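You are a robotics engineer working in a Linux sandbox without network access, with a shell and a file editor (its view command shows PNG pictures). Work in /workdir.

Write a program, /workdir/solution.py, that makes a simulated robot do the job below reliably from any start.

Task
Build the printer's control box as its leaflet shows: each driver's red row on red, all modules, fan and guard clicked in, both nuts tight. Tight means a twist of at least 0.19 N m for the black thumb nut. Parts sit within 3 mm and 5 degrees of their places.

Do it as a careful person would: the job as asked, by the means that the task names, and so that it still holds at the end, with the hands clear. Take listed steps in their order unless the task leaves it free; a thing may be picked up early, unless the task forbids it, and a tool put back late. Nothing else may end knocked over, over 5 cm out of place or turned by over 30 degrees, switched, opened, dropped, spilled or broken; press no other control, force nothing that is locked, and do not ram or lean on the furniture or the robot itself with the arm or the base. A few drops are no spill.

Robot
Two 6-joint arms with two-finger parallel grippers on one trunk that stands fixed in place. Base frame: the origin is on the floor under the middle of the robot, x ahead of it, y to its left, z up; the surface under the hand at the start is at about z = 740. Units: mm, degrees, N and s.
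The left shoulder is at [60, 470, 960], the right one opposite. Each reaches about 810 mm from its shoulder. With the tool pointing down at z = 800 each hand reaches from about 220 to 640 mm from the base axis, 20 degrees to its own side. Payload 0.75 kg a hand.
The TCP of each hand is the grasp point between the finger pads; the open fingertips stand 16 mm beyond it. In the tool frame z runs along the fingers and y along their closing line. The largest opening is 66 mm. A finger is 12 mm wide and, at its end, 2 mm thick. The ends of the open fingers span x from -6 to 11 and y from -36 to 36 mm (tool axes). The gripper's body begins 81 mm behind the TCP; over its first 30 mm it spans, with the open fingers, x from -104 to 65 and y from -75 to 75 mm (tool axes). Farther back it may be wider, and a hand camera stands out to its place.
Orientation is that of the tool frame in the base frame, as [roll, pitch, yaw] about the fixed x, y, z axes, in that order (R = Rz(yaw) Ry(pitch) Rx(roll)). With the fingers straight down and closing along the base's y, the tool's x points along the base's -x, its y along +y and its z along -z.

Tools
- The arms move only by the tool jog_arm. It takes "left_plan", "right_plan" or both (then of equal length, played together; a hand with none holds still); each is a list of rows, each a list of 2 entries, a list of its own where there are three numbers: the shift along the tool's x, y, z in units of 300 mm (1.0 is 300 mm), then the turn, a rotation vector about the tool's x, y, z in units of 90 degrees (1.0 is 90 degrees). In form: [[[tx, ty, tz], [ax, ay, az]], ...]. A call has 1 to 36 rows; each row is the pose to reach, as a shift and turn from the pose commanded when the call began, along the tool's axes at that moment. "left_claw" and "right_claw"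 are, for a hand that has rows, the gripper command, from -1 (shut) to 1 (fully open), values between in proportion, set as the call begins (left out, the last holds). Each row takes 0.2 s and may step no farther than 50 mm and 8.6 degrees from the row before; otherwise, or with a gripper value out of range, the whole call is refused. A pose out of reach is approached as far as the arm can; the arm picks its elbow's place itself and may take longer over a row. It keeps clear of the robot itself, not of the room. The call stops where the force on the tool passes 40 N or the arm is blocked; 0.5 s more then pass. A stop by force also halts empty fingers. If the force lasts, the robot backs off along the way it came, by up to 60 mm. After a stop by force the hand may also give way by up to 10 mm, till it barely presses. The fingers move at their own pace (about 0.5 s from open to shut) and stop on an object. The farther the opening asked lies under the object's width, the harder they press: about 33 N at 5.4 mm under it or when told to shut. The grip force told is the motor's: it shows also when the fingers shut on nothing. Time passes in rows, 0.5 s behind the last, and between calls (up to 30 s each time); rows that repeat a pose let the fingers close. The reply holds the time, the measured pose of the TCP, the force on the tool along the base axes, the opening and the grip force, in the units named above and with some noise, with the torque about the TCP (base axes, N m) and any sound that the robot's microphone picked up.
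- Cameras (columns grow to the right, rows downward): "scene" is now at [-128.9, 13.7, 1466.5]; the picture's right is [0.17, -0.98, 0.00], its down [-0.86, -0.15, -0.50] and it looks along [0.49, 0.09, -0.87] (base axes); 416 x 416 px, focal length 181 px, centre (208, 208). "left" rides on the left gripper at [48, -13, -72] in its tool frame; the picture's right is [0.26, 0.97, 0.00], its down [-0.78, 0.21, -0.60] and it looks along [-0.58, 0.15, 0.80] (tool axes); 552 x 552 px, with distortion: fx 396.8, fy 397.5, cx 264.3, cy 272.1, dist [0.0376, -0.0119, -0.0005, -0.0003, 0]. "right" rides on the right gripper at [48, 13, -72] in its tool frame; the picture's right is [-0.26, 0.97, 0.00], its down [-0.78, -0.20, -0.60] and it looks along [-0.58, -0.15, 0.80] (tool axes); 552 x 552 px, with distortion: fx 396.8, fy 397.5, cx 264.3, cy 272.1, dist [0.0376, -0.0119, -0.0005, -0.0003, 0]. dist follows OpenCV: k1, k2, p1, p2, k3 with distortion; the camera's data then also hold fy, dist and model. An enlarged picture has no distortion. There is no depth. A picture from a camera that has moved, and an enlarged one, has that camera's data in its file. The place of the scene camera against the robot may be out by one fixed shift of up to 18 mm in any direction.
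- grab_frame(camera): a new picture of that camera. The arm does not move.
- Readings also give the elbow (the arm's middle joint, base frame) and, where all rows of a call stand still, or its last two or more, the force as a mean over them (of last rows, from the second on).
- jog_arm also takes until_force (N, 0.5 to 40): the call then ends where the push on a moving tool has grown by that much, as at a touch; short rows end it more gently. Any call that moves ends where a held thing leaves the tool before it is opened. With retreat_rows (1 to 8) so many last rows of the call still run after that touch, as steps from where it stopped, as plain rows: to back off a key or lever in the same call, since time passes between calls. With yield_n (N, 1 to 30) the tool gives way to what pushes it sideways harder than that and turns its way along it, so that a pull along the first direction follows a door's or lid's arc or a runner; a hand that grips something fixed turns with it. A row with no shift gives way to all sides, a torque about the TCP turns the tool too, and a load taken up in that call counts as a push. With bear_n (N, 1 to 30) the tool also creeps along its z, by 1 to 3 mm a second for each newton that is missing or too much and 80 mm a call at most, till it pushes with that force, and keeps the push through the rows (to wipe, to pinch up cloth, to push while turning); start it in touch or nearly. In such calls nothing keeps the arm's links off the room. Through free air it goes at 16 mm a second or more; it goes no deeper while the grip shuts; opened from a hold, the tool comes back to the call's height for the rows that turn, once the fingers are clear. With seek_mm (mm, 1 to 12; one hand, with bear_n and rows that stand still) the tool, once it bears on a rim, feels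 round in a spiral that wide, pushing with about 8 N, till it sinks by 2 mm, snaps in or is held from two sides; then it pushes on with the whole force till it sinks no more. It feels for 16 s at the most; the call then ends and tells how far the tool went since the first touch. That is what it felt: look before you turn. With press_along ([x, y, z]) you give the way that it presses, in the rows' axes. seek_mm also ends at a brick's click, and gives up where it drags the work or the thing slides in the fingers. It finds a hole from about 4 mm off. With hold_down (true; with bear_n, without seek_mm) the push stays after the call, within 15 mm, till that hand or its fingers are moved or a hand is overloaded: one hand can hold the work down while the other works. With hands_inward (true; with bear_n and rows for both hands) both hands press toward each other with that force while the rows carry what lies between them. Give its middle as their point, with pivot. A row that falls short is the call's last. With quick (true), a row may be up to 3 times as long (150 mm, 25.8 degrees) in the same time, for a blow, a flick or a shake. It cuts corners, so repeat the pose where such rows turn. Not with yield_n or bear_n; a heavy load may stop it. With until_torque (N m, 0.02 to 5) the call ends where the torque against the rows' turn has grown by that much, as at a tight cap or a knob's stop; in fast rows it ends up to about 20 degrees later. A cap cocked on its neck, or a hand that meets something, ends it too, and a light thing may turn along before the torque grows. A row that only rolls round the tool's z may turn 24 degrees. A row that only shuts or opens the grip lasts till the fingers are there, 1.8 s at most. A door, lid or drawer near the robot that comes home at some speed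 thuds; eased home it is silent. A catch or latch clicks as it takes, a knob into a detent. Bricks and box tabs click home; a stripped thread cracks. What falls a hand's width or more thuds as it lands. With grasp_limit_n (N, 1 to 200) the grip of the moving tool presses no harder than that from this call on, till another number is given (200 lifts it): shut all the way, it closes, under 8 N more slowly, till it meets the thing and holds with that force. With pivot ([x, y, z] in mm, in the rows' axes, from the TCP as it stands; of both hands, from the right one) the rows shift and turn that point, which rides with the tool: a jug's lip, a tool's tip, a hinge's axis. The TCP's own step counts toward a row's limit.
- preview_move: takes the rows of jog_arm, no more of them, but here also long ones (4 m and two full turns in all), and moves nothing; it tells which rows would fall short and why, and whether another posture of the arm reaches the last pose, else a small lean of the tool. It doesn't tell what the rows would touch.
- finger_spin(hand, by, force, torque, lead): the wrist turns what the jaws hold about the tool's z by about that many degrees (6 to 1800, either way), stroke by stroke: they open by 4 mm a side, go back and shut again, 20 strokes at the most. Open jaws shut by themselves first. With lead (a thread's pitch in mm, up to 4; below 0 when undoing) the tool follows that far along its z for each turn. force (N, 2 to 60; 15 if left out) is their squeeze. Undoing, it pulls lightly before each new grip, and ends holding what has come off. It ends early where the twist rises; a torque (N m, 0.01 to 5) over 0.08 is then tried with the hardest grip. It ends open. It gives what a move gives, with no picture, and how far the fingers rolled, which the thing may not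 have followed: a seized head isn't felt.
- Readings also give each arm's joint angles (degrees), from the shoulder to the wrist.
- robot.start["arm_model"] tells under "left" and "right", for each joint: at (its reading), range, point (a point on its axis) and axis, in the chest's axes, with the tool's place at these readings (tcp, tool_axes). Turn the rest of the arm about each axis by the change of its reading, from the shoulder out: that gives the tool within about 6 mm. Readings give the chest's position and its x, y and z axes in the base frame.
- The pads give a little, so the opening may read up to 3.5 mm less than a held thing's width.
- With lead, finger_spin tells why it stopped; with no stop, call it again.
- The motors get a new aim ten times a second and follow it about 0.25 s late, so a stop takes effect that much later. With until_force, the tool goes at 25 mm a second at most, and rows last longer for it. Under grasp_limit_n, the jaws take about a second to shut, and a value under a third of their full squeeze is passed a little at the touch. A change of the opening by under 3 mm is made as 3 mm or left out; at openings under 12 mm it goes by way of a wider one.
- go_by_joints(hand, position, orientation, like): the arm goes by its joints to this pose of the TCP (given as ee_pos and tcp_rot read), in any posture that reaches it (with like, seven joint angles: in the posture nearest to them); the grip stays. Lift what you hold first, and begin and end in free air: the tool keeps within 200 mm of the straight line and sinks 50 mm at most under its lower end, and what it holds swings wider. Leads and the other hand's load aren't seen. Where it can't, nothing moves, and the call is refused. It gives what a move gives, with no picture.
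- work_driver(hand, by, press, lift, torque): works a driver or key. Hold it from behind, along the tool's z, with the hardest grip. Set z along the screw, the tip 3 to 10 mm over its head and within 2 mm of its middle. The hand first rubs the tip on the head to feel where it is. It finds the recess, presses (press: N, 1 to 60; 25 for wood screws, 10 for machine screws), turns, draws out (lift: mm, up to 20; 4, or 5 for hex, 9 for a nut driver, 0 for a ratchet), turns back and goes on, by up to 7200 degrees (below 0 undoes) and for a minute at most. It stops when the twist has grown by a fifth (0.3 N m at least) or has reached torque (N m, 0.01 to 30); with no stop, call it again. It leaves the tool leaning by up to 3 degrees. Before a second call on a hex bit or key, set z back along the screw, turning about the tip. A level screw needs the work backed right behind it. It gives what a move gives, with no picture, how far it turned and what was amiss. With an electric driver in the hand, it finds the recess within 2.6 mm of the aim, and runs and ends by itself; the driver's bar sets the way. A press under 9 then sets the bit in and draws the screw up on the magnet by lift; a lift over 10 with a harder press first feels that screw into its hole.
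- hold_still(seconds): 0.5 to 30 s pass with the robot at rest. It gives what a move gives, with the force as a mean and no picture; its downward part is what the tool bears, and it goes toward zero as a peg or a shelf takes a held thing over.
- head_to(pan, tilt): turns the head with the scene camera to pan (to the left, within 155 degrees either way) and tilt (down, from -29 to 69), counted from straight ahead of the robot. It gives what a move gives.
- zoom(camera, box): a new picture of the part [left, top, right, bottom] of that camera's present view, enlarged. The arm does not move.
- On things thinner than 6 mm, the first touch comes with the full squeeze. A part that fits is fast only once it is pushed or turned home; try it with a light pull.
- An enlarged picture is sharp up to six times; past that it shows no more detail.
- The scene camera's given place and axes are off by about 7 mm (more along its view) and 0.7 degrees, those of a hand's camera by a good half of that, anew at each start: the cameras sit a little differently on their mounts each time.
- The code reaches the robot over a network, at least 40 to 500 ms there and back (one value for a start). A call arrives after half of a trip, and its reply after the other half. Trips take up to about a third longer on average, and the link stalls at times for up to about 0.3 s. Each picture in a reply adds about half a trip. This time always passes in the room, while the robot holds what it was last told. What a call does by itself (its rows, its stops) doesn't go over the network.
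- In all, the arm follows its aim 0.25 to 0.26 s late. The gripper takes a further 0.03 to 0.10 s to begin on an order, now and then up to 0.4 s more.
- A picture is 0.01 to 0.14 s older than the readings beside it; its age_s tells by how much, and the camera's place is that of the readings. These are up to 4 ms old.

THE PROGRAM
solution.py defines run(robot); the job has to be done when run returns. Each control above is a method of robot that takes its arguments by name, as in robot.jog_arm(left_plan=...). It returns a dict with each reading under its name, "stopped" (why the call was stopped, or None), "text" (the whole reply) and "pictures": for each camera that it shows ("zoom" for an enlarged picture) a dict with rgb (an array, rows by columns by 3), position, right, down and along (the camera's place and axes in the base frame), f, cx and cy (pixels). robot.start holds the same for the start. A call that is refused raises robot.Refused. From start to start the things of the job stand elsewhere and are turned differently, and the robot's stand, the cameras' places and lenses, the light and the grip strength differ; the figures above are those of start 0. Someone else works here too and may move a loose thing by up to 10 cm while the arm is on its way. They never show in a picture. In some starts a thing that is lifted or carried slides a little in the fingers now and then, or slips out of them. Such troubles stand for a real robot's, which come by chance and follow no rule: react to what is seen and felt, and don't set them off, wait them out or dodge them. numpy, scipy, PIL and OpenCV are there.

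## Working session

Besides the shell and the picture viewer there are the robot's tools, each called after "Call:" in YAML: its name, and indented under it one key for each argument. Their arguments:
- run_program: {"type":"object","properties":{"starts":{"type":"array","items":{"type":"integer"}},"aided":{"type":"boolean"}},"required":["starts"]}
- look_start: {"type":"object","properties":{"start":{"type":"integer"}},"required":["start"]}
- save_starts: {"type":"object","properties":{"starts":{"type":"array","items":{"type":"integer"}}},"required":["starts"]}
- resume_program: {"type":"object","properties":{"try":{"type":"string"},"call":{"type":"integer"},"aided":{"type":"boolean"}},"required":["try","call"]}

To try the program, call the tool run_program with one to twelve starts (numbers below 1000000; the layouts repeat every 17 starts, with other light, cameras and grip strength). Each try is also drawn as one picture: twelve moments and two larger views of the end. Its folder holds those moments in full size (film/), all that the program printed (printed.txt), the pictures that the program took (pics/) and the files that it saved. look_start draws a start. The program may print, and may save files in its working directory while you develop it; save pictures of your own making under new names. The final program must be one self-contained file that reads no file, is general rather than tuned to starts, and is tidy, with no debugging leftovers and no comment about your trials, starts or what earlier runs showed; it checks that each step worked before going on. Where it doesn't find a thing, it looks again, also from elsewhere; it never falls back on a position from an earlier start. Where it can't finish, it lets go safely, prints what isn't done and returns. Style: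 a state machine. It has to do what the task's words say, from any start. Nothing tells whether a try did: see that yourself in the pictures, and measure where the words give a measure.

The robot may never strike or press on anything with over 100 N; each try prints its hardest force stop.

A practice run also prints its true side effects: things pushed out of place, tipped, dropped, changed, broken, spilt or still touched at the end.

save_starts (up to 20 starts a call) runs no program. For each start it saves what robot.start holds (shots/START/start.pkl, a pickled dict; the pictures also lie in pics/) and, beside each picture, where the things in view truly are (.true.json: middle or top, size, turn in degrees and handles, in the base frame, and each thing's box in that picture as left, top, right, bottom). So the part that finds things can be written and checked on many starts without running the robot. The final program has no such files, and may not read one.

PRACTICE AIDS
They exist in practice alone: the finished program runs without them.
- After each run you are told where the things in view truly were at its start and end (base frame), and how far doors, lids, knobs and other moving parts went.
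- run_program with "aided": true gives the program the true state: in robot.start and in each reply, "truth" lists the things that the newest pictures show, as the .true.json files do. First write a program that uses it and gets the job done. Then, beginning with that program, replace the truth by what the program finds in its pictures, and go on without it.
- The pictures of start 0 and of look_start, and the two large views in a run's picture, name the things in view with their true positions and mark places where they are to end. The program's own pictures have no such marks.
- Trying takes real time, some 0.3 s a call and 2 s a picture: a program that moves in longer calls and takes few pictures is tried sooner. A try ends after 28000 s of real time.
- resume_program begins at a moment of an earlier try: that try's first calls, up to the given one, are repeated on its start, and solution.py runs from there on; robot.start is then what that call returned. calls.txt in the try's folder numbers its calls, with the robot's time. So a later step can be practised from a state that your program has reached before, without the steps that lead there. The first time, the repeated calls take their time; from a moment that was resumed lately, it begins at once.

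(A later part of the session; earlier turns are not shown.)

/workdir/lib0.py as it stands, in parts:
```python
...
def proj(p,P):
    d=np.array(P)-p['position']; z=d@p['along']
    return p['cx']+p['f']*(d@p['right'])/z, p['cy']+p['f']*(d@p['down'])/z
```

Call:
run_program:
  starts: [0,1,2,3,4,5,6,7,8]
  aided: true

```text
start 0: the program ran to its end; ended at 6 s after 10 calls; force stops 0; side effects: none; picture: runs/006_start0/film.png
truly, at the start (base frame, mm): steel base plate middle [487.0, 72.0, 775.0], turned -87.0 degrees; main board middle [472.0, 343.0, 766.0], turned -94.0 degrees; vented hood middle [635.0, 305.0, 772.0], turned -86.0 degrees; spacer sleeve middle [614.0, -47.0, 766.0], turned 107.0 degrees; motor driver middle [521.0, -193.0, 761.0], turned -69.0 degrees; motor driver middle [478.0, -209.0, 761.0], turned -69.0 degrees; radio module middle [435.0, -97.0, 757.0], turned -69.0 degrees; heat sink middle [449.0, -135.0, 758.0], turned -69.0 degrees; heater relay middle [464.0, -172.0, 759.0], turned -69.0 degrees; terminal block middle [392.0, -114.0, 759.0], turned -69.0 degrees; terminal block middle [406.0, -151.0, 759.0], turned -69.0 degrees; red blade fuse middle [421.0, -189.0, 760.0], turned -69.0 degrees; cooling fan middle [663.0, 136.0, 750.0], turned -88.0 degrees; fan guard middle [625.0, 24.0, 745.0], turned -76.0 degrees; black thumb nut middle [629.0, -216.0, 747.0], turned 68.0 degrees; poppy pane middle [469.0, -430.0, 792.0], turned -90.0 degrees
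truly, at the end (base frame, mm): steel base plate middle [487.0, 72.0, 775.0], turned -87.0 degrees; main board middle [472.0, 343.0, 766.0], turned -94.0 degrees; vented hood middle [635.0, 305.0, 772.0], turned -86.0 degrees; spacer sleeve middle [614.0, -47.0, 766.0], turned 107.0 degrees; spacer sleeve middle [630.0, -97.0, 766.0], turned 107.0 degrees; motor driver middle [478.0, -81.0, 761.0], turned -69.0 degrees; motor driver middle [492.0, -118.0, 761.0], turned -69.0 degrees; motor driver middle [507.0, -155.0, 761.0], turned -69.0 degrees; motor driver middle [521.0, -193.0, 761.0], turned -69.0 degrees; motor driver middle [478.0, -209.0, 761.0], turned -69.0 degrees; radio module middle [435.0, -97.0, 757.0], turned -69.0 degrees; heat sink middle [449.0, -135.0, 758.0], turned -69.0 degrees; heater relay middle [464.0, -172.0, 759.0], turned -69.0 degrees; terminal block middle [392.0, -114.0, 759.0], turned -69.0 degrees; terminal block middle [406.0, -151.0, 759.0], turned -69.0 degrees; red blade fuse middle [421.0, -189.0, 760.0], turned -69.0 degrees

start 1: the program ran to its end; ended at 6 s after 10 calls; force stops 0; side effects: none; picture: runs/006_start1/film.png
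truly, at the start (base frame, mm): steel base plate middle [476.0, 78.0, 775.0], turned -82.0 degrees; main board middle [401.0, 328.0, 766.0], turned -122.0 degrees; vented hood middle [681.0, 307.0, 772.0], turned -99.0 degrees; spacer sleeve middle [629.0, -37.0, 766.0], turned 77.0 degrees; motor driver middle [455.0, -81.0, 761.0], turned -59.0 degrees; motor driver middle [496.0, -150.0, 761.0], turned -59.0 degrees; motor driver middle [516.0, -184.0, 761.0], turned -59.0 degrees; motor driver middle [477.0, -208.0, 761.0], turned -59.0 degrees; radio module middle [415.0, -105.0, 757.0], turned -59.0 degrees; heat sink middle [436.0, -139.0, 758.0], turned -59.0 degrees; heater relay middle [456.0, -173.0, 759.0], turned -59.0 degrees; terminal block middle [376.0, -128.0, 759.0], turned -59.0 degrees; terminal block middle [396.0, -163.0, 759.0], turned -59.0 degrees; red blade fuse middle [417.0, -197.0, 760.0], turned -59.0 degrees; yellow blade fuse middle [437.0, -231.0, 760.0], turned -59.0 degrees; cooling fan middle [618.0, 140.0, 750.0], turned -93.0 degrees
truly, at the end (base frame, mm): steel base plate middle [476.0, 78.0, 775.0], turned -82.0 degrees; main board middle [401.0, 328.0, 766.0], turned -122.0 degrees; vented hood middle [681.0, 307.0, 772.0], turned -99.0 degrees; spacer sleeve middle [629.0, -37.0, 766.0], turned 77.0 degrees; spacer sleeve middle [617.0, -87.0, 766.0], turned 77.0 degrees; motor driver middle [455.0, -81.0, 761.0], turned -59.0 degrees; motor driver middle [475.0, -115.0, 761.0], turned -59.0 degrees; motor driver middle [496.0, -150.0, 761.0], turned -59.0 degrees; motor driver middle [516.0, -184.0, 761.0], turned -59.0 degrees; motor driver middle [477.0, -208.0, 761.0], turned -59.0 degrees; radio module middle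 [415.0, -105.0, 757.0], turned -59.0 degrees; heat sink middle [436.0, -139.0, 758.0], turned -59.0 degrees; heater relay middle [456.0, -173.0, 759.0], turned -59.0 degrees; terminal block middle [376.0, -128.0, 759.0], turned -59.0 degrees; terminal block middle [396.0, -163.0, 759.0], turned -59.0 degrees; red blade fuse middle [417.0, -197.0, 760.0], turned -59.0 degrees

start 2: the program ran to its end; ended at 8 s after 10 calls; force stops 0; side effects: none; picture: runs/006_start2/film.png
truly, at the start (base frame, mm): steel base plate middle [450.0, 79.0, 775.0], turned -88.0 degrees; main board middle [448.0, 350.0, 766.0], turned -95.0 degrees; vented hood middle [627.0, 304.0, 772.0], turned -90.0 degrees; spacer sleeve middle [633.0, -17.0, 766.0], turned 89.0 degrees; spacer sleeve middle [632.0, -69.0, 766.0], turned 89.0 degrees; motor driver middle [503.0, -100.0, 761.0], turned -81.0 degrees; motor driver middle [510.0, -139.0, 761.0], turned -81.0 degrees; motor driver middle [523.0, -218.0, 761.0], turned -81.0 degrees; motor driver middle [477.0, -226.0, 761.0], turned -81.0 degrees; radio module middle [458.0, -107.0, 757.0], turned -81.0 degrees; heat sink middle [464.0, -147.0, 758.0], turned -81.0 degrees; heater relay middle [471.0, -186.0, 759.0], turned -81.0 degrees; terminal block middle [412.0, -115.0, 759.0], turned -81.0 degrees; terminal block middle [419.0, -154.0, 759.0], turned -81.0 degrees; red blade fuse middle [426.0, -194.0, 760.0], turned -81.0 degrees; yellow blade fuse middle [432.0, -233.0, 760.0], turned -81.0 degrees
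truly, at the end (base frame, mm): steel base plate middle [450.0, 79.0, 775.0], turned -88.0 degrees; main board middle [448.0, 350.0, 766.0], turned -95.0 degrees; vented hood middle [627.0, 304.0, 772.0], turned -90.0 degrees; spacer sleeve middle [633.0, -17.0, 766.0], turned 89.0 degrees; spacer sleeve middle [632.0, -69.0, 766.0], turned 89.0 degrees; motor driver middle [503.0, -100.0, 761.0], turned -81.0 degrees; motor driver middle [510.0, -139.0, 761.0], turned -81.0 degrees; motor driver middle [516.0, -179.0, 761.0], turned -81.0 degrees; motor driver middle [523.0, -218.0, 761.0], turned -81.0 degrees; motor driver middle [477.0, -226.0, 761.0], turned -81.0 degrees; radio module middle [458.0, -107.0, 757.0], turned -81.0 degrees; heat sink middle [464.0, -147.0, 758.0], turned -81.0 degrees; heater relay middle [471.0, -186.0, 759.0], turned -81.0 degrees; terminal block middle [412.0, -115.0, 759.0], turned -81.0 degrees; terminal block middle [419.0, -154.0, 759.0], turned -81.0 degrees; red blade fuse middle [426.0, -194.0, 760.0], turned -81.0 degrees

start 3: the program ran to its end; ended at 12 s after 10 calls; force stops 0; side effects: none; picture: runs/006_start3/film.png
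truly, at the start (base frame, mm): steel base plate middle [448.0, 72.0, 775.0], turned -100.0 degrees; main board middle [360.0, 321.0, 766.0], turned -87.0 degrees; vented hood middle [694.0, 313.0, 772.0], turned -99.0 degrees; spacer sleeve middle [574.0, -34.0, 766.0], turned 94.0 degrees; motor driver middle [426.0, -91.0, 761.0], turned -81.0 degrees; motor driver middle [432.0, -130.0, 761.0], turned -81.0 degrees; motor driver middle [438.0, -170.0, 761.0], turned -81.0 degrees; motor driver middle [445.0, -209.0, 761.0], turned -81.0 degrees; motor driver middle [399.0, -217.0, 761.0], turned -81.0 degrees; radio module middle [380.0, -98.0, 757.0], turned -81.0 degrees; heat sink middle [387.0, -137.0, 758.0], turned -81.0 degrees; heater relay middle [393.0, -177.0, 759.0], turned -81.0 degrees; terminal block middle [335.0, -105.0, 759.0], turned -81.0 degrees; terminal block middle [341.0, -145.0, 759.0], turned -81.0 degrees; yellow blade fuse middle [354.0, -224.0, 760.0], turned -81.0 degrees; cooling fan middle [621.0, 142.0, 750.0], turned -119.0 degrees
truly, at the end (base frame, mm): steel base plate middle [448.0, 72.0, 775.0], turned -100.0 degrees; main board middle [360.0, 321.0, 766.0], turned -87.0 degrees; vented hood middle [694.0, 313.0, 772.0], turned -99.0 degrees; spacer sleeve middle [574.0, -34.0, 766.0], turned 94.0 degrees; spacer sleeve middle [577.0, -86.0, 766.0], turned 94.0 degrees; motor driver middle [426.0, -91.0, 761.0], turned -81.0 degrees; motor driver middle [432.0, -130.0, 761.0], turned -81.0 degrees; motor driver middle [438.0, -170.0, 761.0], turned -81.0 degrees; motor driver middle [445.0, -209.0, 761.0], turned -81.0 degrees; motor driver middle [399.0, -217.0, 761.0], turned -81.0 degrees; radio module middle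 [380.0, -98.0, 757.0], turned -81.0 degrees; heat sink middle [387.0, -137.0, 758.0], turned -81.0 degrees; heater relay middle [393.0, -177.0, 759.0], turned -81.0 degrees; terminal block middle [335.0, -105.0, 759.0], turned -81.0 degrees; terminal block middle [341.0, -145.0, 759.0], turned -81.0 degrees; cooling fan middle [621.0, 142.0, 750.0], turned -119.0 degrees

start 4: the program ran to its end; ended at 6 s after 10 calls; force stops 0; side effects: none; picture: runs/006_start4/film.png
truly, at the start (base frame, mm): steel base plate middle [455.0, 71.0, 775.0], turned -95.0 degrees; main board middle [421.0, 303.0, 766.0], turned -89.0 degrees; vented hood middle [665.0, 334.0, 772.0], turned -72.0 degrees; motor driver middle [518.0, -133.0, 761.0], turned -100.0 degrees; motor driver middle [512.0, -172.0, 761.0], turned -100.0 degrees; motor driver middle [505.0, -212.0, 761.0], turned -100.0 degrees; motor driver middle [498.0, -251.0, 761.0], turned -100.0 degrees; motor driver middle [453.0, -243.0, 761.0], turned -100.0 degrees; radio module middle [473.0, -125.0, 757.0], turned -100.0 degrees; heat sink middle [466.0, -164.0, 758.0], turned -100.0 degrees; heater relay middle [459.0, -204.0, 759.0], turned -100.0 degrees; terminal block middle [428.0, -117.0, 759.0], turned -100.0 degrees; terminal block middle [421.0, -156.0, 759.0], turned -100.0 degrees; red blade fuse middle [414.0, -196.0, 760.0], turned -100.0 degrees; yellow blade fuse middle [407.0, -235.0, 760.0], turned -100.0 degrees; cooling fan middle [639.0, 115.0, 750.0], turned -114.0 degrees
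truly, at the end (base frame, mm): steel base plate middle [455.0, 71.0, 775.0], turned -95.0 degrees; main board middle [421.0, 303.0, 766.0], turned -89.0 degrees; vented hood middle [665.0, 334.0, 772.0], turned -72.0 degrees; spacer sleeve middle [597.0, -40.0, 766.0], turned 107.0 degrees; spacer sleeve middle [612.0, -90.0, 766.0], turned 107.0 degrees; motor driver middle [518.0, -133.0, 761.0], turned -100.0 degrees; motor driver middle [512.0, -172.0, 761.0], turned -100.0 degrees; motor driver middle [505.0, -212.0, 761.0], turned -100.0 degrees; motor driver middle [498.0, -251.0, 761.0], turned -100.0 degrees; motor driver middle [453.0, -243.0, 761.0], turned -100.0 degrees; radio module middle [473.0, -125.0, 757.0], turned -100.0 degrees; heat sink middle [466.0, -164.0, 758.0], turned -100.0 degrees; heater relay middle [459.0, -204.0, 759.0], turned -100.0 degrees; terminal block middle [428.0, -117.0, 759.0], turned -100.0 degrees; terminal block middle [421.0, -156.0, 759.0], turned -100.0 degrees; red blade fuse middle [414.0, -196.0, 760.0], turned -100.0 degrees

start 5: the program ran to its end; ended at 7 s after 10 calls; force stops 0; side effects: none; picture: runs/006_start5/film.png
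truly, at the start (base frame, mm): steel base plate middle [471.0, 76.0, 775.0], turned -96.0 degrees; main board middle [455.0, 333.0, 766.0], turned -91.0 degrees; vented hood middle [642.0, 315.0, 772.0], turned -90.0 degrees; spacer sleeve middle [608.0, -30.0, 766.0], turned 107.0 degrees; spacer sleeve middle [623.0, -79.0, 766.0], turned 107.0 degrees; motor driver middle [530.0, -77.0, 761.0], turned -88.0 degrees; motor driver middle [531.0, -117.0, 761.0], turned -88.0 degrees; motor driver middle [533.0, -157.0, 761.0], turned -88.0 degrees; motor driver middle [534.0, -197.0, 761.0], turned -88.0 degrees; motor driver middle [488.0, -199.0, 761.0], turned -88.0 degrees; radio module middle [484.0, -79.0, 757.0], turned -88.0 degrees; heat sink middle [485.0, -119.0, 758.0], turned -88.0 degrees; heater relay middle [487.0, -159.0, 759.0], turned -88.0 degrees; terminal block middle [438.0, -80.0, 759.0], turned -88.0 degrees; terminal block middle [439.0, -120.0, 759.0], turned -88.0 degrees; red blade fuse middle [441.0, -160.0, 760.0], turned -88.0 degrees
truly, at the end (base frame, mm): steel base plate middle [471.0, 76.0, 775.0], turned -96.0 degrees; main board middle [455.0, 333.0, 766.0], turned -91.0 degrees; vented hood middle [642.0, 315.0, 772.0], turned -90.0 degrees; spacer sleeve middle [608.0, -30.0, 766.0], turned 107.0 degrees; spacer sleeve middle [623.0, -79.0, 766.0], turned 107.0 degrees; motor driver middle [530.0, -77.0, 761.0], turned -88.0 degrees; motor driver middle [531.0, -117.0, 761.0], turned -88.0 degrees; motor driver middle [533.0, -157.0, 761.0], turned -88.0 degrees; motor driver middle [534.0, -197.0, 761.0], turned -88.0 degrees; motor driver middle [488.0, -199.0, 761.0], turned -88.0 degrees; radio module middle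 [484.0, -79.0, 757.0], turned -88.0 degrees; heat sink middle [485.0, -119.0, 758.0], turned -88.0 degrees; heater relay middle [487.0, -159.0, 759.0], turned -88.0 degrees; terminal block middle [438.0, -80.0, 759.0], turned -88.0 degrees; terminal block middle [439.0, -120.0, 759.0], turned -88.0 degrees; red blade fuse middle [441.0, -160.0, 760.0], turned -88.0 degrees

start 6: the program ran to its end; ended at 9 s after 10 calls; force stops 0; side effects: none; picture: runs/006_start6/film.png
truly, at the start (base frame, mm): steel base plate middle [448.0, 78.0, 775.0], turned -97.0 degrees; main board middle [499.0, 356.0, 766.0], turned -93.0 degrees; vented hood middle [685.0, 330.0, 772.0], turned -75.0 degrees; spacer sleeve middle [619.0, -53.0, 766.0], turned 79.0 degrees; spacer sleeve middle [609.0, -104.0, 766.0], turned 79.0 degrees; motor driver middle [462.0, -115.0, 761.0], turned -64.0 degrees; motor driver middle [479.0, -151.0, 761.0], turned -64.0 degrees; motor driver middle [497.0, -187.0, 761.0], turned -64.0 degrees; motor driver middle [514.0, -223.0, 761.0], turned -64.0 degrees; motor driver middle [473.0, -243.0, 761.0], turned -64.0 degrees; radio module middle [420.0, -135.0, 757.0], turned -64.0 degrees; heat sink middle [438.0, -171.0, 758.0], turned -64.0 degrees; heater relay middle [455.0, -207.0, 759.0], turned -64.0 degrees; terminal block middle [379.0, -155.0, 759.0], turned -64.0 degrees; terminal block middle [396.0, -191.0, 759.0], turned -64.0 degrees; red blade fuse middle [414.0, -227.0, 760.0], turned -64.0 degrees
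truly, at the end (base frame, mm): steel base plate middle [448.0, 78.0, 775.0], turned -97.0 degrees; main board middle [499.0, 356.0, 766.0], turned -93.0 degrees; vented hood middle [685.0, 330.0, 772.0], turned -75.0 degrees; spacer sleeve middle [619.0, -53.0, 766.0], turned 79.0 degrees; spacer sleeve middle [609.0, -104.0, 766.0], turned 79.0 degrees; motor driver middle [462.0, -115.0, 761.0], turned -64.0 degrees; motor driver middle [479.0, -151.0, 761.0], turned -64.0 degrees; motor driver middle [497.0, -187.0, 761.0], turned -64.0 degrees; motor driver middle [514.0, -223.0, 761.0], turned -64.0 degrees; motor driver middle [473.0, -243.0, 761.0], turned -64.0 degrees; radio module middle [420.0, -135.0, 757.0], turned -64.0 degrees; heat sink middle [438.0, -171.0, 758.0], turned -64.0 degrees; heater relay middle [455.0, -207.0, 759.0], turned -64.0 degrees; terminal block middle [379.0, -155.0, 759.0], turned -64.0 degrees; terminal block middle [396.0, -191.0, 759.0], turned -64.0 degrees; red blade fuse middle [414.0, -227.0, 760.0], turned -64.0 degrees

start 7: the program ran to its end; ended at 10 s after 10 calls; force stops 0; side effects: none; picture: runs/006_start7/film.png
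truly, at the start (base frame, mm): steel base plate middle [481.0, 65.0, 775.0], turned -95.0 degrees; main board middle [435.0, 359.0, 766.0], turned -105.0 degrees; vented hood middle [690.0, 342.0, 772.0], turned -87.0 degrees; spacer sleeve middle [638.0, -22.0, 766.0], turned 68.0 degrees; spacer sleeve middle [618.0, -70.0, 766.0], turned 68.0 degrees; motor driver middle [496.0, -128.0, 761.0], turned -111.0 degrees; motor driver middle [481.0, -165.0, 761.0], turned -111.0 degrees; motor driver middle [467.0, -202.0, 761.0], turned -111.0 degrees; motor driver middle [452.0, -240.0, 761.0], turned -111.0 degrees; radio module middle [453.0, -111.0, 757.0], turned -111.0 degrees; heat sink middle [438.0, -149.0, 758.0], turned -111.0 degrees; heater relay middle [424.0, -186.0, 759.0], turned -111.0 degrees; terminal block middle [410.0, -95.0, 759.0], turned -111.0 degrees; terminal block middle [395.0, -132.0, 759.0], turned -111.0 degrees; red blade fuse middle [381.0, -169.0, 760.0], turned -111.0 degrees; cooling fan middle [565.0, 213.0, 750.0], turned -107.0 degrees
truly, at the end (base frame, mm): steel base plate middle [481.0, 65.0, 775.0], turned -95.0 degrees; main board middle [435.0, 359.0, 766.0], turned -105.0 degrees; vented hood middle [690.0, 342.0, 772.0], turned -87.0 degrees; spacer sleeve middle [638.0, -22.0, 766.0], turned 68.0 degrees; spacer sleeve middle [618.0, -70.0, 766.0], turned 68.0 degrees; motor driver middle [496.0, -128.0, 761.0], turned -111.0 degrees; motor driver middle [481.0, -165.0, 761.0], turned -111.0 degrees; motor driver middle [467.0, -202.0, 761.0], turned -111.0 degrees; motor driver middle [452.0, -240.0, 761.0], turned -111.0 degrees; motor driver middle [410.0, -223.0, 761.0], turned -111.0 degrees; radio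 module middle [453.0, -111.0, 757.0], turned -111.0 degrees; heat sink middle [438.0, -149.0, 758.0], turned -111.0 degrees; heater relay middle [424.0, -186.0, 759.0], turned -111.0 degrees; terminal block middle [410.0, -95.0, 759.0], turned -111.0 degrees; terminal block middle [395.0, -132.0, 759.0], turned -111.0 degrees; red blade fuse middle [381.0, -169.0, 760.0], turned -111.0 degrees

start 8: the program ran to its end; ended at 10 s after 10 calls; force stops 0; side effects: none; picture: runs/006_start8/film.png
truly, at the start (base frame, mm): steel base plate middle [485.0, 76.0, 775.0], turned -86.0 degrees; main board middle [428.0, 322.0, 766.0], turned -108.0 degrees; vented hood middle [642.0, 315.0, 772.0], turned -90.0 degrees; spacer sleeve middle [643.0, -45.0, 766.0], turned 62.0 degrees; motor driver middle [386.0, -79.0, 761.0], turned -84.0 degrees; motor driver middle [390.0, -119.0, 761.0], turned -84.0 degrees; motor driver middle [398.0, -198.0, 761.0], turned -84.0 degrees; radio module middle [340.0, -83.0, 757.0], turned -84.0 degrees; heat sink middle [344.0, -123.0, 758.0], turned -84.0 degrees; cooling fan middle [609.0, 171.0, 750.0], turned -100.0 degrees; fan guard middle [637.0, 80.0, 745.0], turned -119.0 degrees; black thumb nut middle [487.0, -232.0, 747.0], turned 127.0 degrees; poppy pane middle [433.0, -430.0, 792.0], turned -90.0 degrees; poppy pane middle [469.0, -430.0, 792.0], turned -90.0 degrees; module holder middle [346.0, -143.0, 748.0], turned -84.0 degrees; poppy pane middle [505.0, -430.0, 792.0], turned -90.0 degrees
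truly, at the end (base frame, mm): steel base plate middle [485.0, 76.0, 775.0], turned -86.0 degrees; main board middle [428.0, 322.0, 766.0], turned -108.0 degrees; vented hood middle [642.0, 315.0, 772.0], turned -90.0 degrees; spacer sleeve middle [643.0, -45.0, 766.0], turned 62.0 degrees; spacer sleeve middle [618.0, -91.0, 766.0], turned 62.0 degrees; motor driver middle [386.0, -79.0, 761.0], turned -84.0 degrees; motor driver middle [390.0, -119.0, 761.0], turned -84.0 degrees; motor driver middle [394.0, -158.0, 761.0], turned -84.0 degrees; motor driver middle [398.0, -198.0, 761.0], turned -84.0 degrees; radio module middle [340.0, -83.0, 757.0], turned -84.0 degrees; heat sink middle [344.0, -123.0, 758.0], turned -84.0 degrees; heater relay middle [348.0, -163.0, 759.0], turned -84.0 degrees; cooling fan middle [609.0, 171.0, 750.0], turned -100.0 degrees; fan guard middle [637.0, 80.0, 745.0], turned -119.0 degrees; black thumb nut middle [664.0, -161.0, 747.0], turned 117.0 degrees; black thumb nut middle [487.0, -232.0, 747.0], turned 127.0 degrees
```

Call:
run_program:
  starts: [9,10,11,12,13,14,15,16]
  aided: true

```text
start 9: the program ran to its end; ended at 6 s after 10 calls; force stops 0; side effects: none; picture: runs/007_start9/film.png
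truly, at the start (base frame, mm): steel base plate middle [466.0, 96.0, 775.0], turned -89.0 degrees; main board middle [467.0, 319.0, 766.0], turned -104.0 degrees; vented hood middle [642.0, 315.0, 772.0], turned -90.0 degrees; spacer sleeve middle [582.0, 0.0, 766.0], turned 87.0 degrees; spacer sleeve middle [579.0, -52.0, 766.0], turned 87.0 degrees; motor driver middle [453.0, -142.0, 761.0], turned -59.0 degrees; motor driver middle [473.0, -177.0, 761.0], turned -59.0 degrees; motor driver middle [494.0, -211.0, 761.0], turned -59.0 degrees; motor driver middle [455.0, -235.0, 761.0], turned -59.0 degrees; radio module middle [393.0, -132.0, 757.0], turned -59.0 degrees; heat sink middle [413.0, -166.0, 758.0], turned -59.0 degrees; heater relay middle [434.0, -201.0, 759.0], turned -59.0 degrees; terminal block middle [353.0, -156.0, 759.0], turned -59.0 degrees; terminal block middle [374.0, -190.0, 759.0], turned -59.0 degrees; cooling fan middle [683.0, 126.0, 750.0], turned -98.0 degrees; fan guard middle [597.0, 82.0, 745.0], turned -94.0 degrees
truly, at the end (base frame, mm): steel base plate middle [466.0, 96.0, 775.0], turned -89.0 degrees; main board middle [467.0, 319.0, 766.0], turned -104.0 degrees; vented hood middle [642.0, 315.0, 772.0], turned -90.0 degrees; spacer sleeve middle [582.0, 0.0, 766.0], turned 87.0 degrees; spacer sleeve middle [579.0, -52.0, 766.0], turned 87.0 degrees; motor driver middle [432.0, -108.0, 761.0], turned -59.0 degrees; motor driver middle [453.0, -142.0, 761.0], turned -59.0 degrees; motor driver middle [473.0, -177.0, 761.0], turned -59.0 degrees; motor driver middle [494.0, -211.0, 761.0], turned -59.0 degrees; motor driver middle [455.0, -235.0, 761.0], turned -59.0 degrees; radio module middle [393.0, -132.0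, 757.0], turned -59.0 degrees; heat sink middle [413.0, -166.0, 758.0], turned -59.0 degrees; heater relay middle [434.0, -201.0, 759.0], turned -59.0 degrees; terminal block middle [353.0, -156.0, 759.0], turned -59.0 degrees; terminal block middle [374.0, -190.0, 759.0], turned -59.0 degrees; red blade fuse middle [395.0, -224.0, 760.0], turned -59.0 degrees

start 10: the program ran to its end; ended at 7 s after 10 calls; force stops 0; side effects: none; picture: runs/007_start10/film.png
truly, at the start (base frame, mm): steel base plate middle [479.0, 74.0, 775.0], turned -93.0 degrees; main board middle [391.0, 338.0, 766.0], turned -61.0 degrees; vented hood middle [642.0, 315.0, 772.0], turned -90.0 degrees; spacer sleeve middle [605.0, -36.0, 766.0], turned 101.0 degrees; motor driver middle [472.0, -103.0, 761.0], turned -72.0 degrees; motor driver middle [485.0, -141.0, 761.0], turned -72.0 degrees; motor driver middle [497.0, -179.0, 761.0], turned -72.0 degrees; motor driver middle [509.0, -217.0, 761.0], turned -72.0 degrees; motor driver middle [466.0, -231.0, 761.0], turned -72.0 degrees; radio module middle [429.0, -117.0, 757.0], turned -72.0 degrees; heat sink middle [441.0, -155.0, 758.0], turned -72.0 degrees; heater relay middle [453.0, -193.0, 759.0], turned -72.0 degrees; terminal block middle [385.0, -131.0, 759.0], turned -72.0 degrees; terminal block middle [397.0, -169.0, 759.0], turned -72.0 degrees; red blade fuse middle [410.0, -207.0, 760.0], turned -72.0 degrees; yellow blade fuse middle [422.0, -245.0, 760.0], turned -72.0 degrees
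truly, at the end (base frame, mm): steel base plate middle [479.0, 74.0, 775.0], turned -93.0 degrees; main board middle [391.0, 338.0, 766.0], turned -61.0 degrees; vented hood middle [642.0, 315.0, 772.0], turned -90.0 degrees; spacer sleeve middle [605.0, -36.0, 766.0], turned 101.0 degrees; spacer sleeve middle [615.0, -87.0, 766.0], turned 101.0 degrees; motor driver middle [472.0, -103.0, 761.0], turned -72.0 degrees; motor driver middle [485.0, -141.0, 761.0], turned -72.0 degrees; motor driver middle [497.0, -179.0, 761.0], turned -72.0 degrees; motor driver middle [509.0, -217.0, 761.0], turned -72.0 degrees; motor driver middle [466.0, -231.0, 761.0], turned -72.0 degrees; radio module middle [429.0, -117.0, 757.0], turned -72.0 degrees; heat sink middle [441.0, -155.0, 758.0], turned -72.0 degrees; heater relay middle [453.0, -193.0, 759.0], turned -72.0 degrees; terminal block middle [385.0, -131.0, 759.0], turned -72.0 degrees; terminal block middle [397.0, -169.0, 759.0], turned -72.0 degrees; red blade fuse middle [410.0, -207.0, 760.0], turned -72.0 degrees

start 11: the program ran to its end; ended at 6 s after 10 calls; force stops 0; side effects: none; picture: runs/007_start11/film.png
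truly, at the start (base frame, mm): steel base plate middle [465.0, 70.0, 775.0], turned -94.0 degrees; main board middle [347.0, 300.0, 766.0], turned -107.0 degrees; vented hood middle [631.0, 330.0, 772.0], turned -89.0 degrees; spacer sleeve middle [674.0, -55.0, 766.0], turned 65.0 degrees; spacer sleeve middle [653.0, -103.0, 766.0], turned 65.0 degrees; motor driver middle [498.0, -187.0, 761.0], turned -112.0 degrees; motor driver middle [483.0, -224.0, 761.0], turned -112.0 degrees; motor driver middle [468.0, -261.0, 761.0], turned -112.0 degrees; motor driver middle [425.0, -244.0, 761.0], turned -112.0 degrees; radio module middle [471.0, -133.0, 757.0], turned -112.0 degrees; heat sink middle [456.0, -170.0, 758.0], turned -112.0 degrees; heater relay middle [441.0, -207.0, 759.0], turned -112.0 degrees; terminal block middle [428.0, -115.0, 759.0], turned -112.0 degrees; terminal block middle [413.0, -152.0, 759.0], turned -112.0 degrees; red blade fuse middle [398.0, -189.0, 760.0], turned -112.0 degrees; yellow blade fuse middle [383.0, -226.0, 760.0], turned -112.0 degrees
truly, at the end (base frame, mm): steel base plate middle [465.0, 70.0, 775.0], turned -94.0 degrees; main board middle [347.0, 300.0, 766.0], turned -107.0 degrees; vented hood middle [631.0, 330.0, 772.0], turned -89.0 degrees; spacer sleeve middle [674.0, -55.0, 766.0], turned 65.0 degrees; spacer sleeve middle [653.0, -103.0, 766.0], turned 65.0 degrees; motor driver middle [513.0, -150.0, 761.0], turned -112.0 degrees; motor driver middle [498.0, -187.0, 761.0], turned -112.0 degrees; motor driver middle [483.0, -224.0, 761.0], turned -112.0 degrees; motor driver middle [468.0, -261.0, 761.0], turned -112.0 degrees; motor driver middle [425.0, -244.0, 761.0], turned -112.0 degrees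; radio module middle [471.0, -133.0, 757.0], turned -112.0 degrees; heat sink middle [456.0, -170.0, 758.0], turned -112.0 degrees; heater relay middle [441.0, -207.0, 759.0], turned -112.0 degrees; terminal block middle [428.0, -115.0, 759.0], turned -112.0 degrees; terminal block middle [413.0, -152.0, 759.0], turned -112.0 degrees; red blade fuse middle [398.0, -189.0, 760.0], turned -112.0 degrees

start 12: the program ran to its end; ended at 7 s after 10 calls; force stops 0; side effects: none; picture: runs/007_start12/film.png
truly, at the start (base frame, mm): steel base plate middle [480.0, 63.0, 775.0], turned -91.0 degrees; main board middle [428.0, 355.0, 766.0], turned -104.0 degrees; vented hood middle [671.0, 326.0, 772.0], turned -85.0 degrees; spacer sleeve middle [564.0, -161.0, 766.0], turned 91.0 degrees; motor driver middle [487.0, -108.0, 761.0], turned -98.0 degrees; motor driver middle [481.0, -148.0, 761.0], turned -98.0 degrees; motor driver middle [476.0, -188.0, 761.0], turned -98.0 degrees; motor driver middle [471.0, -227.0, 761.0], turned -98.0 degrees; motor driver middle [425.0, -221.0, 761.0], turned -98.0 degrees; radio module middle [441.0, -102.0, 757.0], turned -98.0 degrees; heat sink middle [436.0, -142.0, 758.0], turned -98.0 degrees; heater relay middle [430.0, -182.0, 759.0], turned -98.0 degrees; terminal block middle [395.0, -96.0, 759.0], turned -98.0 degrees; terminal block middle [390.0, -136.0, 759.0], turned -98.0 degrees; red blade fuse middle [385.0, -176.0, 760.0], turned -98.0 degrees; yellow blade fuse middle [379.0, -215.0, 760.0], turned -98.0 degrees
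truly, at the end (base frame, mm): steel base plate middle [480.0, 63.0, 775.0], turned -91.0 degrees; main board middle [428.0, 355.0, 766.0], turned -104.0 degrees; vented hood middle [671.0, 326.0, 772.0], turned -85.0 degrees; spacer sleeve middle [563.0, -109.0, 766.0], turned 91.0 degrees; spacer sleeve middle [564.0, -161.0, 766.0], turned 91.0 degrees; motor driver middle [487.0, -108.0, 761.0], turned -98.0 degrees; motor driver middle [481.0, -148.0, 761.0], turned -98.0 degrees; motor driver middle [476.0, -188.0, 761.0], turned -98.0 degrees; motor driver middle [471.0, -227.0, 761.0], turned -98.0 degrees; motor driver middle [425.0, -221.0, 761.0], turned -98.0 degrees; radio module middle [441.0, -102.0, 757.0], turned -98.0 degrees; heat sink middle [436.0, -142.0, 758.0], turned -98.0 degrees; heater relay middle [430.0, -182.0, 759.0], turned -98.0 degrees; terminal block middle [395.0, -96.0, 759.0], turned -98.0 degrees; terminal block middle [390.0, -136.0, 759.0], turned -98.0 degrees; red blade fuse middle [385.0, -176.0, 760.0], turned -98.0 degrees

start 13: the program ran to its end; ended at 6 s after 10 calls; force stops 0; side effects: none; picture: runs/007_start13/film.png
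truly, at the start (base frame, mm): steel base plate middle [479.0, 66.0, 775.0], turned -83.0 degrees; main board middle [373.0, 297.0, 766.0], turned -94.0 degrees; vented hood middle [642.0, 315.0, 772.0], turned -90.0 degrees; spacer sleeve middle [637.0, -36.0, 766.0], turned 95.0 degrees; motor driver middle [503.0, -172.0, 761.0], turned -116.0 degrees; motor driver middle [486.0, -208.0, 761.0], turned -116.0 degrees; motor driver middle [468.0, -244.0, 761.0], turned -116.0 degrees; motor driver middle [427.0, -224.0, 761.0], turned -116.0 degrees; heat sink middle [462.0, -152.0, 758.0], turned -116.0 degrees; heater relay middle [444.0, -188.0, 759.0], turned -116.0 degrees; terminal block middle [438.0, -96.0, 759.0], turned -116.0 degrees; terminal block middle [420.0, -132.0, 759.0], turned -116.0 degrees; red blade fuse middle [403.0, -167.0, 760.0], turned -116.0 degrees; yellow blade fuse middle [385.0, -203.0, 760.0], turned -116.0 degrees; cooling fan middle [615.0, 118.0, 750.0], turned -81.0 degrees; fan guard middle [621.0, 33.0, 745.0], turned -110.0 degrees
truly, at the end (base frame, mm): steel base plate middle [479.0, 66.0, 775.0], turned -83.0 degrees; main board middle [373.0, 297.0, 766.0], turned -94.0 degrees; vented hood middle [642.0, 315.0, 772.0], turned -90.0 degrees; spacer sleeve middle [637.0, -36.0, 766.0], turned 95.0 degrees; spacer sleeve middle [642.0, -87.0, 766.0], turned 95.0 degrees; motor driver middle [521.0, -136.0, 761.0], turned -116.0 degrees; motor driver middle [503.0, -172.0, 761.0], turned -116.0 degrees; motor driver middle [486.0, -208.0, 761.0], turned -116.0 degrees; motor driver middle [468.0, -244.0, 761.0], turned -116.0 degrees; motor driver middle [427.0, -224.0, 761.0], turned -116.0 degrees; radio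 module middle [479.0, -116.0, 757.0], turned -116.0 degrees; heat sink middle [462.0, -152.0, 758.0], turned -116.0 degrees; heater relay middle [444.0, -188.0, 759.0], turned -116.0 degrees; terminal block middle [438.0, -96.0, 759.0], turned -116.0 degrees; terminal block middle [420.0, -132.0, 759.0], turned -116.0 degrees; red blade fuse middle [403.0, -167.0, 760.0], turned -116.0 degrees

start 14: the program ran to its end; ended at 6 s after 10 calls; force stops 0; side effects: none; picture: runs/007_start14/film.png
truly, at the start (base frame, mm): steel base plate middle [468.0, 81.0, 775.0], turned -95.0 degrees; main board middle [400.0, 346.0, 766.0], turned -112.0 degrees; vented hood middle [628.0, 319.0, 772.0], turned -90.0 degrees; spacer sleeve middle [642.0, -38.0, 766.0], turned 68.0 degrees; spacer sleeve middle [623.0, -87.0, 766.0], turned 68.0 degrees; motor driver middle [423.0, -88.0, 761.0], turned -59.0 degrees; motor driver middle [444.0, -122.0, 761.0], turned -59.0 degrees; motor driver middle [465.0, -156.0, 761.0], turned -59.0 degrees; motor driver middle [486.0, -190.0, 761.0], turned -59.0 degrees; motor driver middle [446.0, -214.0, 761.0], turned -59.0 degrees; radio module middle [384.0, -112.0, 757.0], turned -59.0 degrees; heat sink middle [405.0, -146.0, 758.0], turned -59.0 degrees; heater relay middle [425.0, -180.0, 759.0], turned -59.0 degrees; terminal block middle [345.0, -136.0, 759.0], turned -59.0 degrees; terminal block middle [365.0, -170.0, 759.0], turned -59.0 degrees; red blade fuse middle [386.0, -204.0, 760.0], turned -59.0 degrees
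truly, at the end (base frame, mm): steel base plate middle [468.0, 81.0, 775.0], turned -95.0 degrees; main board middle [400.0, 346.0, 766.0], turned -112.0 degrees; vented hood middle [628.0, 319.0, 772.0], turned -90.0 degrees; spacer sleeve middle [642.0, -38.0, 766.0], turned 68.0 degrees; spacer sleeve middle [623.0, -87.0, 766.0], turned 68.0 degrees; motor driver middle [423.0, -88.0, 761.0], turned -59.0 degrees; motor driver middle [444.0, -122.0, 761.0], turned -59.0 degrees; motor driver middle [465.0, -156.0, 761.0], turned -59.0 degrees; motor driver middle [486.0, -190.0, 761.0], turned -59.0 degrees; motor driver middle [446.0, -214.0, 761.0], turned -59.0 degrees; radio module middle [384.0, -112.0, 757.0], turned -59.0 degrees; heat sink middle [405.0, -146.0, 758.0], turned -59.0 degrees; heater relay middle [425.0, -180.0, 759.0], turned -59.0 degrees; red blade fuse middle [386.0, -204.0, 760.0], turned -59.0 degrees; yellow blade fuse middle [407.0, -238.0, 760.0], turned -59.0 degrees; cooling fan middle [620.0, 157.0, 750.0], turned -71.0 degrees

start 15: the program ran to its end; ended at 7 s after 10 calls; force stops 0; side effects: none; picture: runs/007_start15/film.png
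truly, at the start (base frame, mm): steel base plate middle [461.0, 99.0, 775.0], turned -96.0 degrees; main board middle [372.0, 330.0, 766.0], turned -69.0 degrees; vented hood middle [649.0, 369.0, 772.0], turned -101.0 degrees; spacer sleeve middle [612.0, -35.0, 766.0], turned 91.0 degrees; motor driver middle [459.0, -167.0, 761.0], turned -111.0 degrees; motor driver middle [445.0, -204.0, 761.0], turned -111.0 degrees; motor driver middle [402.0, -188.0, 761.0], turned -111.0 degrees; radio module middle [445.0, -76.0, 757.0], turned -111.0 degrees; heat sink middle [430.0, -113.0, 758.0], turned -111.0 degrees; heater relay middle [416.0, -150.0, 759.0], turned -111.0 degrees; terminal block middle [402.0, -59.0, 759.0], turned -111.0 degrees; terminal block middle [387.0, -97.0, 759.0], turned -111.0 degrees; red blade fuse middle [373.0, -134.0, 760.0], turned -111.0 degrees; yellow blade fuse middle [359.0, -171.0, 760.0], turned -111.0 degrees; cooling fan middle [653.0, 207.0, 750.0], turned -111.0 degrees; fan guard middle [627.0, 50.0, 745.0], turned -96.0 degrees
truly, at the end (base frame, mm): steel base plate middle [461.0, 99.0, 775.0], turned -96.0 degrees; main board middle [372.0, 330.0, 766.0], turned -69.0 degrees; vented hood middle [649.0, 369.0, 772.0], turned -101.0 degrees; spacer sleeve middle [612.0, -35.0, 766.0], turned 91.0 degrees; spacer sleeve middle [613.0, -87.0, 766.0], turned 91.0 degrees; motor driver middle [488.0, -92.0, 761.0], turned -111.0 degrees; motor driver middle [473.0, -130.0, 761.0], turned -111.0 degrees; motor driver middle [459.0, -167.0, 761.0], turned -111.0 degrees; motor driver middle [445.0, -204.0, 761.0], turned -111.0 degrees; motor driver middle [402.0, -188.0, 761.0], turned -111.0 degrees; radio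 module middle [445.0, -76.0, 757.0], turned -111.0 degrees; heat sink middle [430.0, -113.0, 758.0], turned -111.0 degrees; heater relay middle [416.0, -150.0, 759.0], turned -111.0 degrees; terminal block middle [402.0, -59.0, 759.0], turned -111.0 degrees; terminal block middle [387.0, -97.0, 759.0], turned -111.0 degrees; red blade fuse middle [373.0, -134.0, 760.0], turned -111.0 degrees

start 16: the program ran to its end; ended at 9 s after 10 calls; force stops 0; side effects: none; picture: runs/007_start16/film.png
truly, at the start (base frame, mm): steel base plate middle [452.0, 62.0, 775.0], turned -91.0 degrees; main board middle [437.0, 329.0, 766.0], turned -72.0 degrees; vented hood middle [648.0, 360.0, 772.0], turned -77.0 degrees; spacer sleeve middle [610.0, -23.0, 766.0], turned 92.0 degrees; spacer sleeve middle [612.0, -75.0, 766.0], turned 92.0 degrees; motor driver middle [535.0, -131.0, 761.0], turned -87.0 degrees; motor driver middle [537.0, -171.0, 761.0], turned -87.0 degrees; motor driver middle [542.0, -251.0, 761.0], turned -87.0 degrees; motor driver middle [496.0, -253.0, 761.0], turned -87.0 degrees; radio module middle [489.0, -133.0, 757.0], turned -87.0 degrees; heat sink middle [491.0, -173.0, 758.0], turned -87.0 degrees; heater relay middle [494.0, -213.0, 759.0], turned -87.0 degrees; terminal block middle [443.0, -136.0, 759.0], turned -87.0 degrees; terminal block middle [445.0, -176.0, 759.0], turned -87.0 degrees; red blade fuse middle [448.0, -216.0, 760.0], turned -87.0 degrees; yellow blade fuse middle [450.0, -256.0, 760.0], turned -87.0 degrees
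truly, at the end (base frame, mm): steel base plate middle [452.0, 62.0, 775.0], turned -91.0 degrees; main board middle [437.0, 329.0, 766.0], turned -72.0 degrees; vented hood middle [648.0, 360.0, 772.0], turned -77.0 degrees; spacer sleeve middle [610.0, -23.0, 766.0], turned 92.0 degrees; spacer sleeve middle [612.0, -75.0, 766.0], turned 92.0 degrees; motor driver middle [535.0, -131.0, 761.0], turned -87.0 degrees; motor driver middle [537.0, -171.0, 761.0], turned -87.0 degrees; motor driver middle [540.0, -211.0, 761.0], turned -87.0 degrees; motor driver middle [542.0, -251.0, 761.0], turned -87.0 degrees; motor driver middle [496.0, -253.0, 761.0], turned -87.0 degrees; radio module middle [489.0, -133.0, 757.0], turned -87.0 degrees; heat sink middle [491.0, -173.0, 758.0], turned -87.0 degrees; heater relay middle [494.0, -213.0, 759.0], turned -87.0 degrees; terminal block middle [443.0, -136.0, 759.0], turned -87.0 degrees; terminal block middle [445.0, -176.0, 759.0], turned -87.0 degrees; red blade fuse middle [448.0, -216.0, 760.0], turned -87.0 degrees
```

```bash
cd /workdir; cat > ortho.py <<'E'
import pickle,glob,cv2,numpy as np
def ortho(ps,z=755,res=1.6,xr=(180,800),yr=(-400,520)):
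    xs=np.arange(xr[1],xr[0],-res); ys=np.arange(yr[1],yr[0],-res)
    X,Y=np.meshgrid(xs,ys,indexing='ij'); P=np.stack([X,Y,np.full_like(X,z)],-1)
    out=np.zeros(X.shape+(3,),np.uint8)
    for p in ps:
        d=P-p['position']; zz=d@p['along']
        u=p['cx']+p['f']*(d@p['right'])/zz-.5; v=p['cy']+p['f']*(d@p['down'])/zz-.5
        im=cv2.remap(p['rgb'],u.astype('f4'),v.astype('f4'),cv2.INTER_LINEAR)
        m=(u>0)&(v>0)&(u<p['rgb'].shape[1]-1)&(v<p['rgb'].shape[0]-1)
        out[m]=im[m]
    return out[...,::-1].copy()
if __name__=='__main__':
    ims=[]
    for s in range(17):
        f=sorted(glob.glob(f'runs/00[67]_start{s}/survey.pkl'))[-1]
        o=ortho(pickle.load(open(f,'rb'))[0]); cv2.putText(o,str(s),(3,20),0,.7,(0,255,255),2); ims.append(o)
    ims.append(np.zeros_like(ims[0]))
    cv2.imwrite('pics/m.png',np.vstack([np.hstack(ims[i:i+3]) for i in range(0,9,3)]))
    cv2.imwrite('pics/m2.png',np.vstack([np.hstack(ims[i:i+3]) for i in range(9,18,3)]))
E
python3 ortho.py
```

```text
(no output)
```

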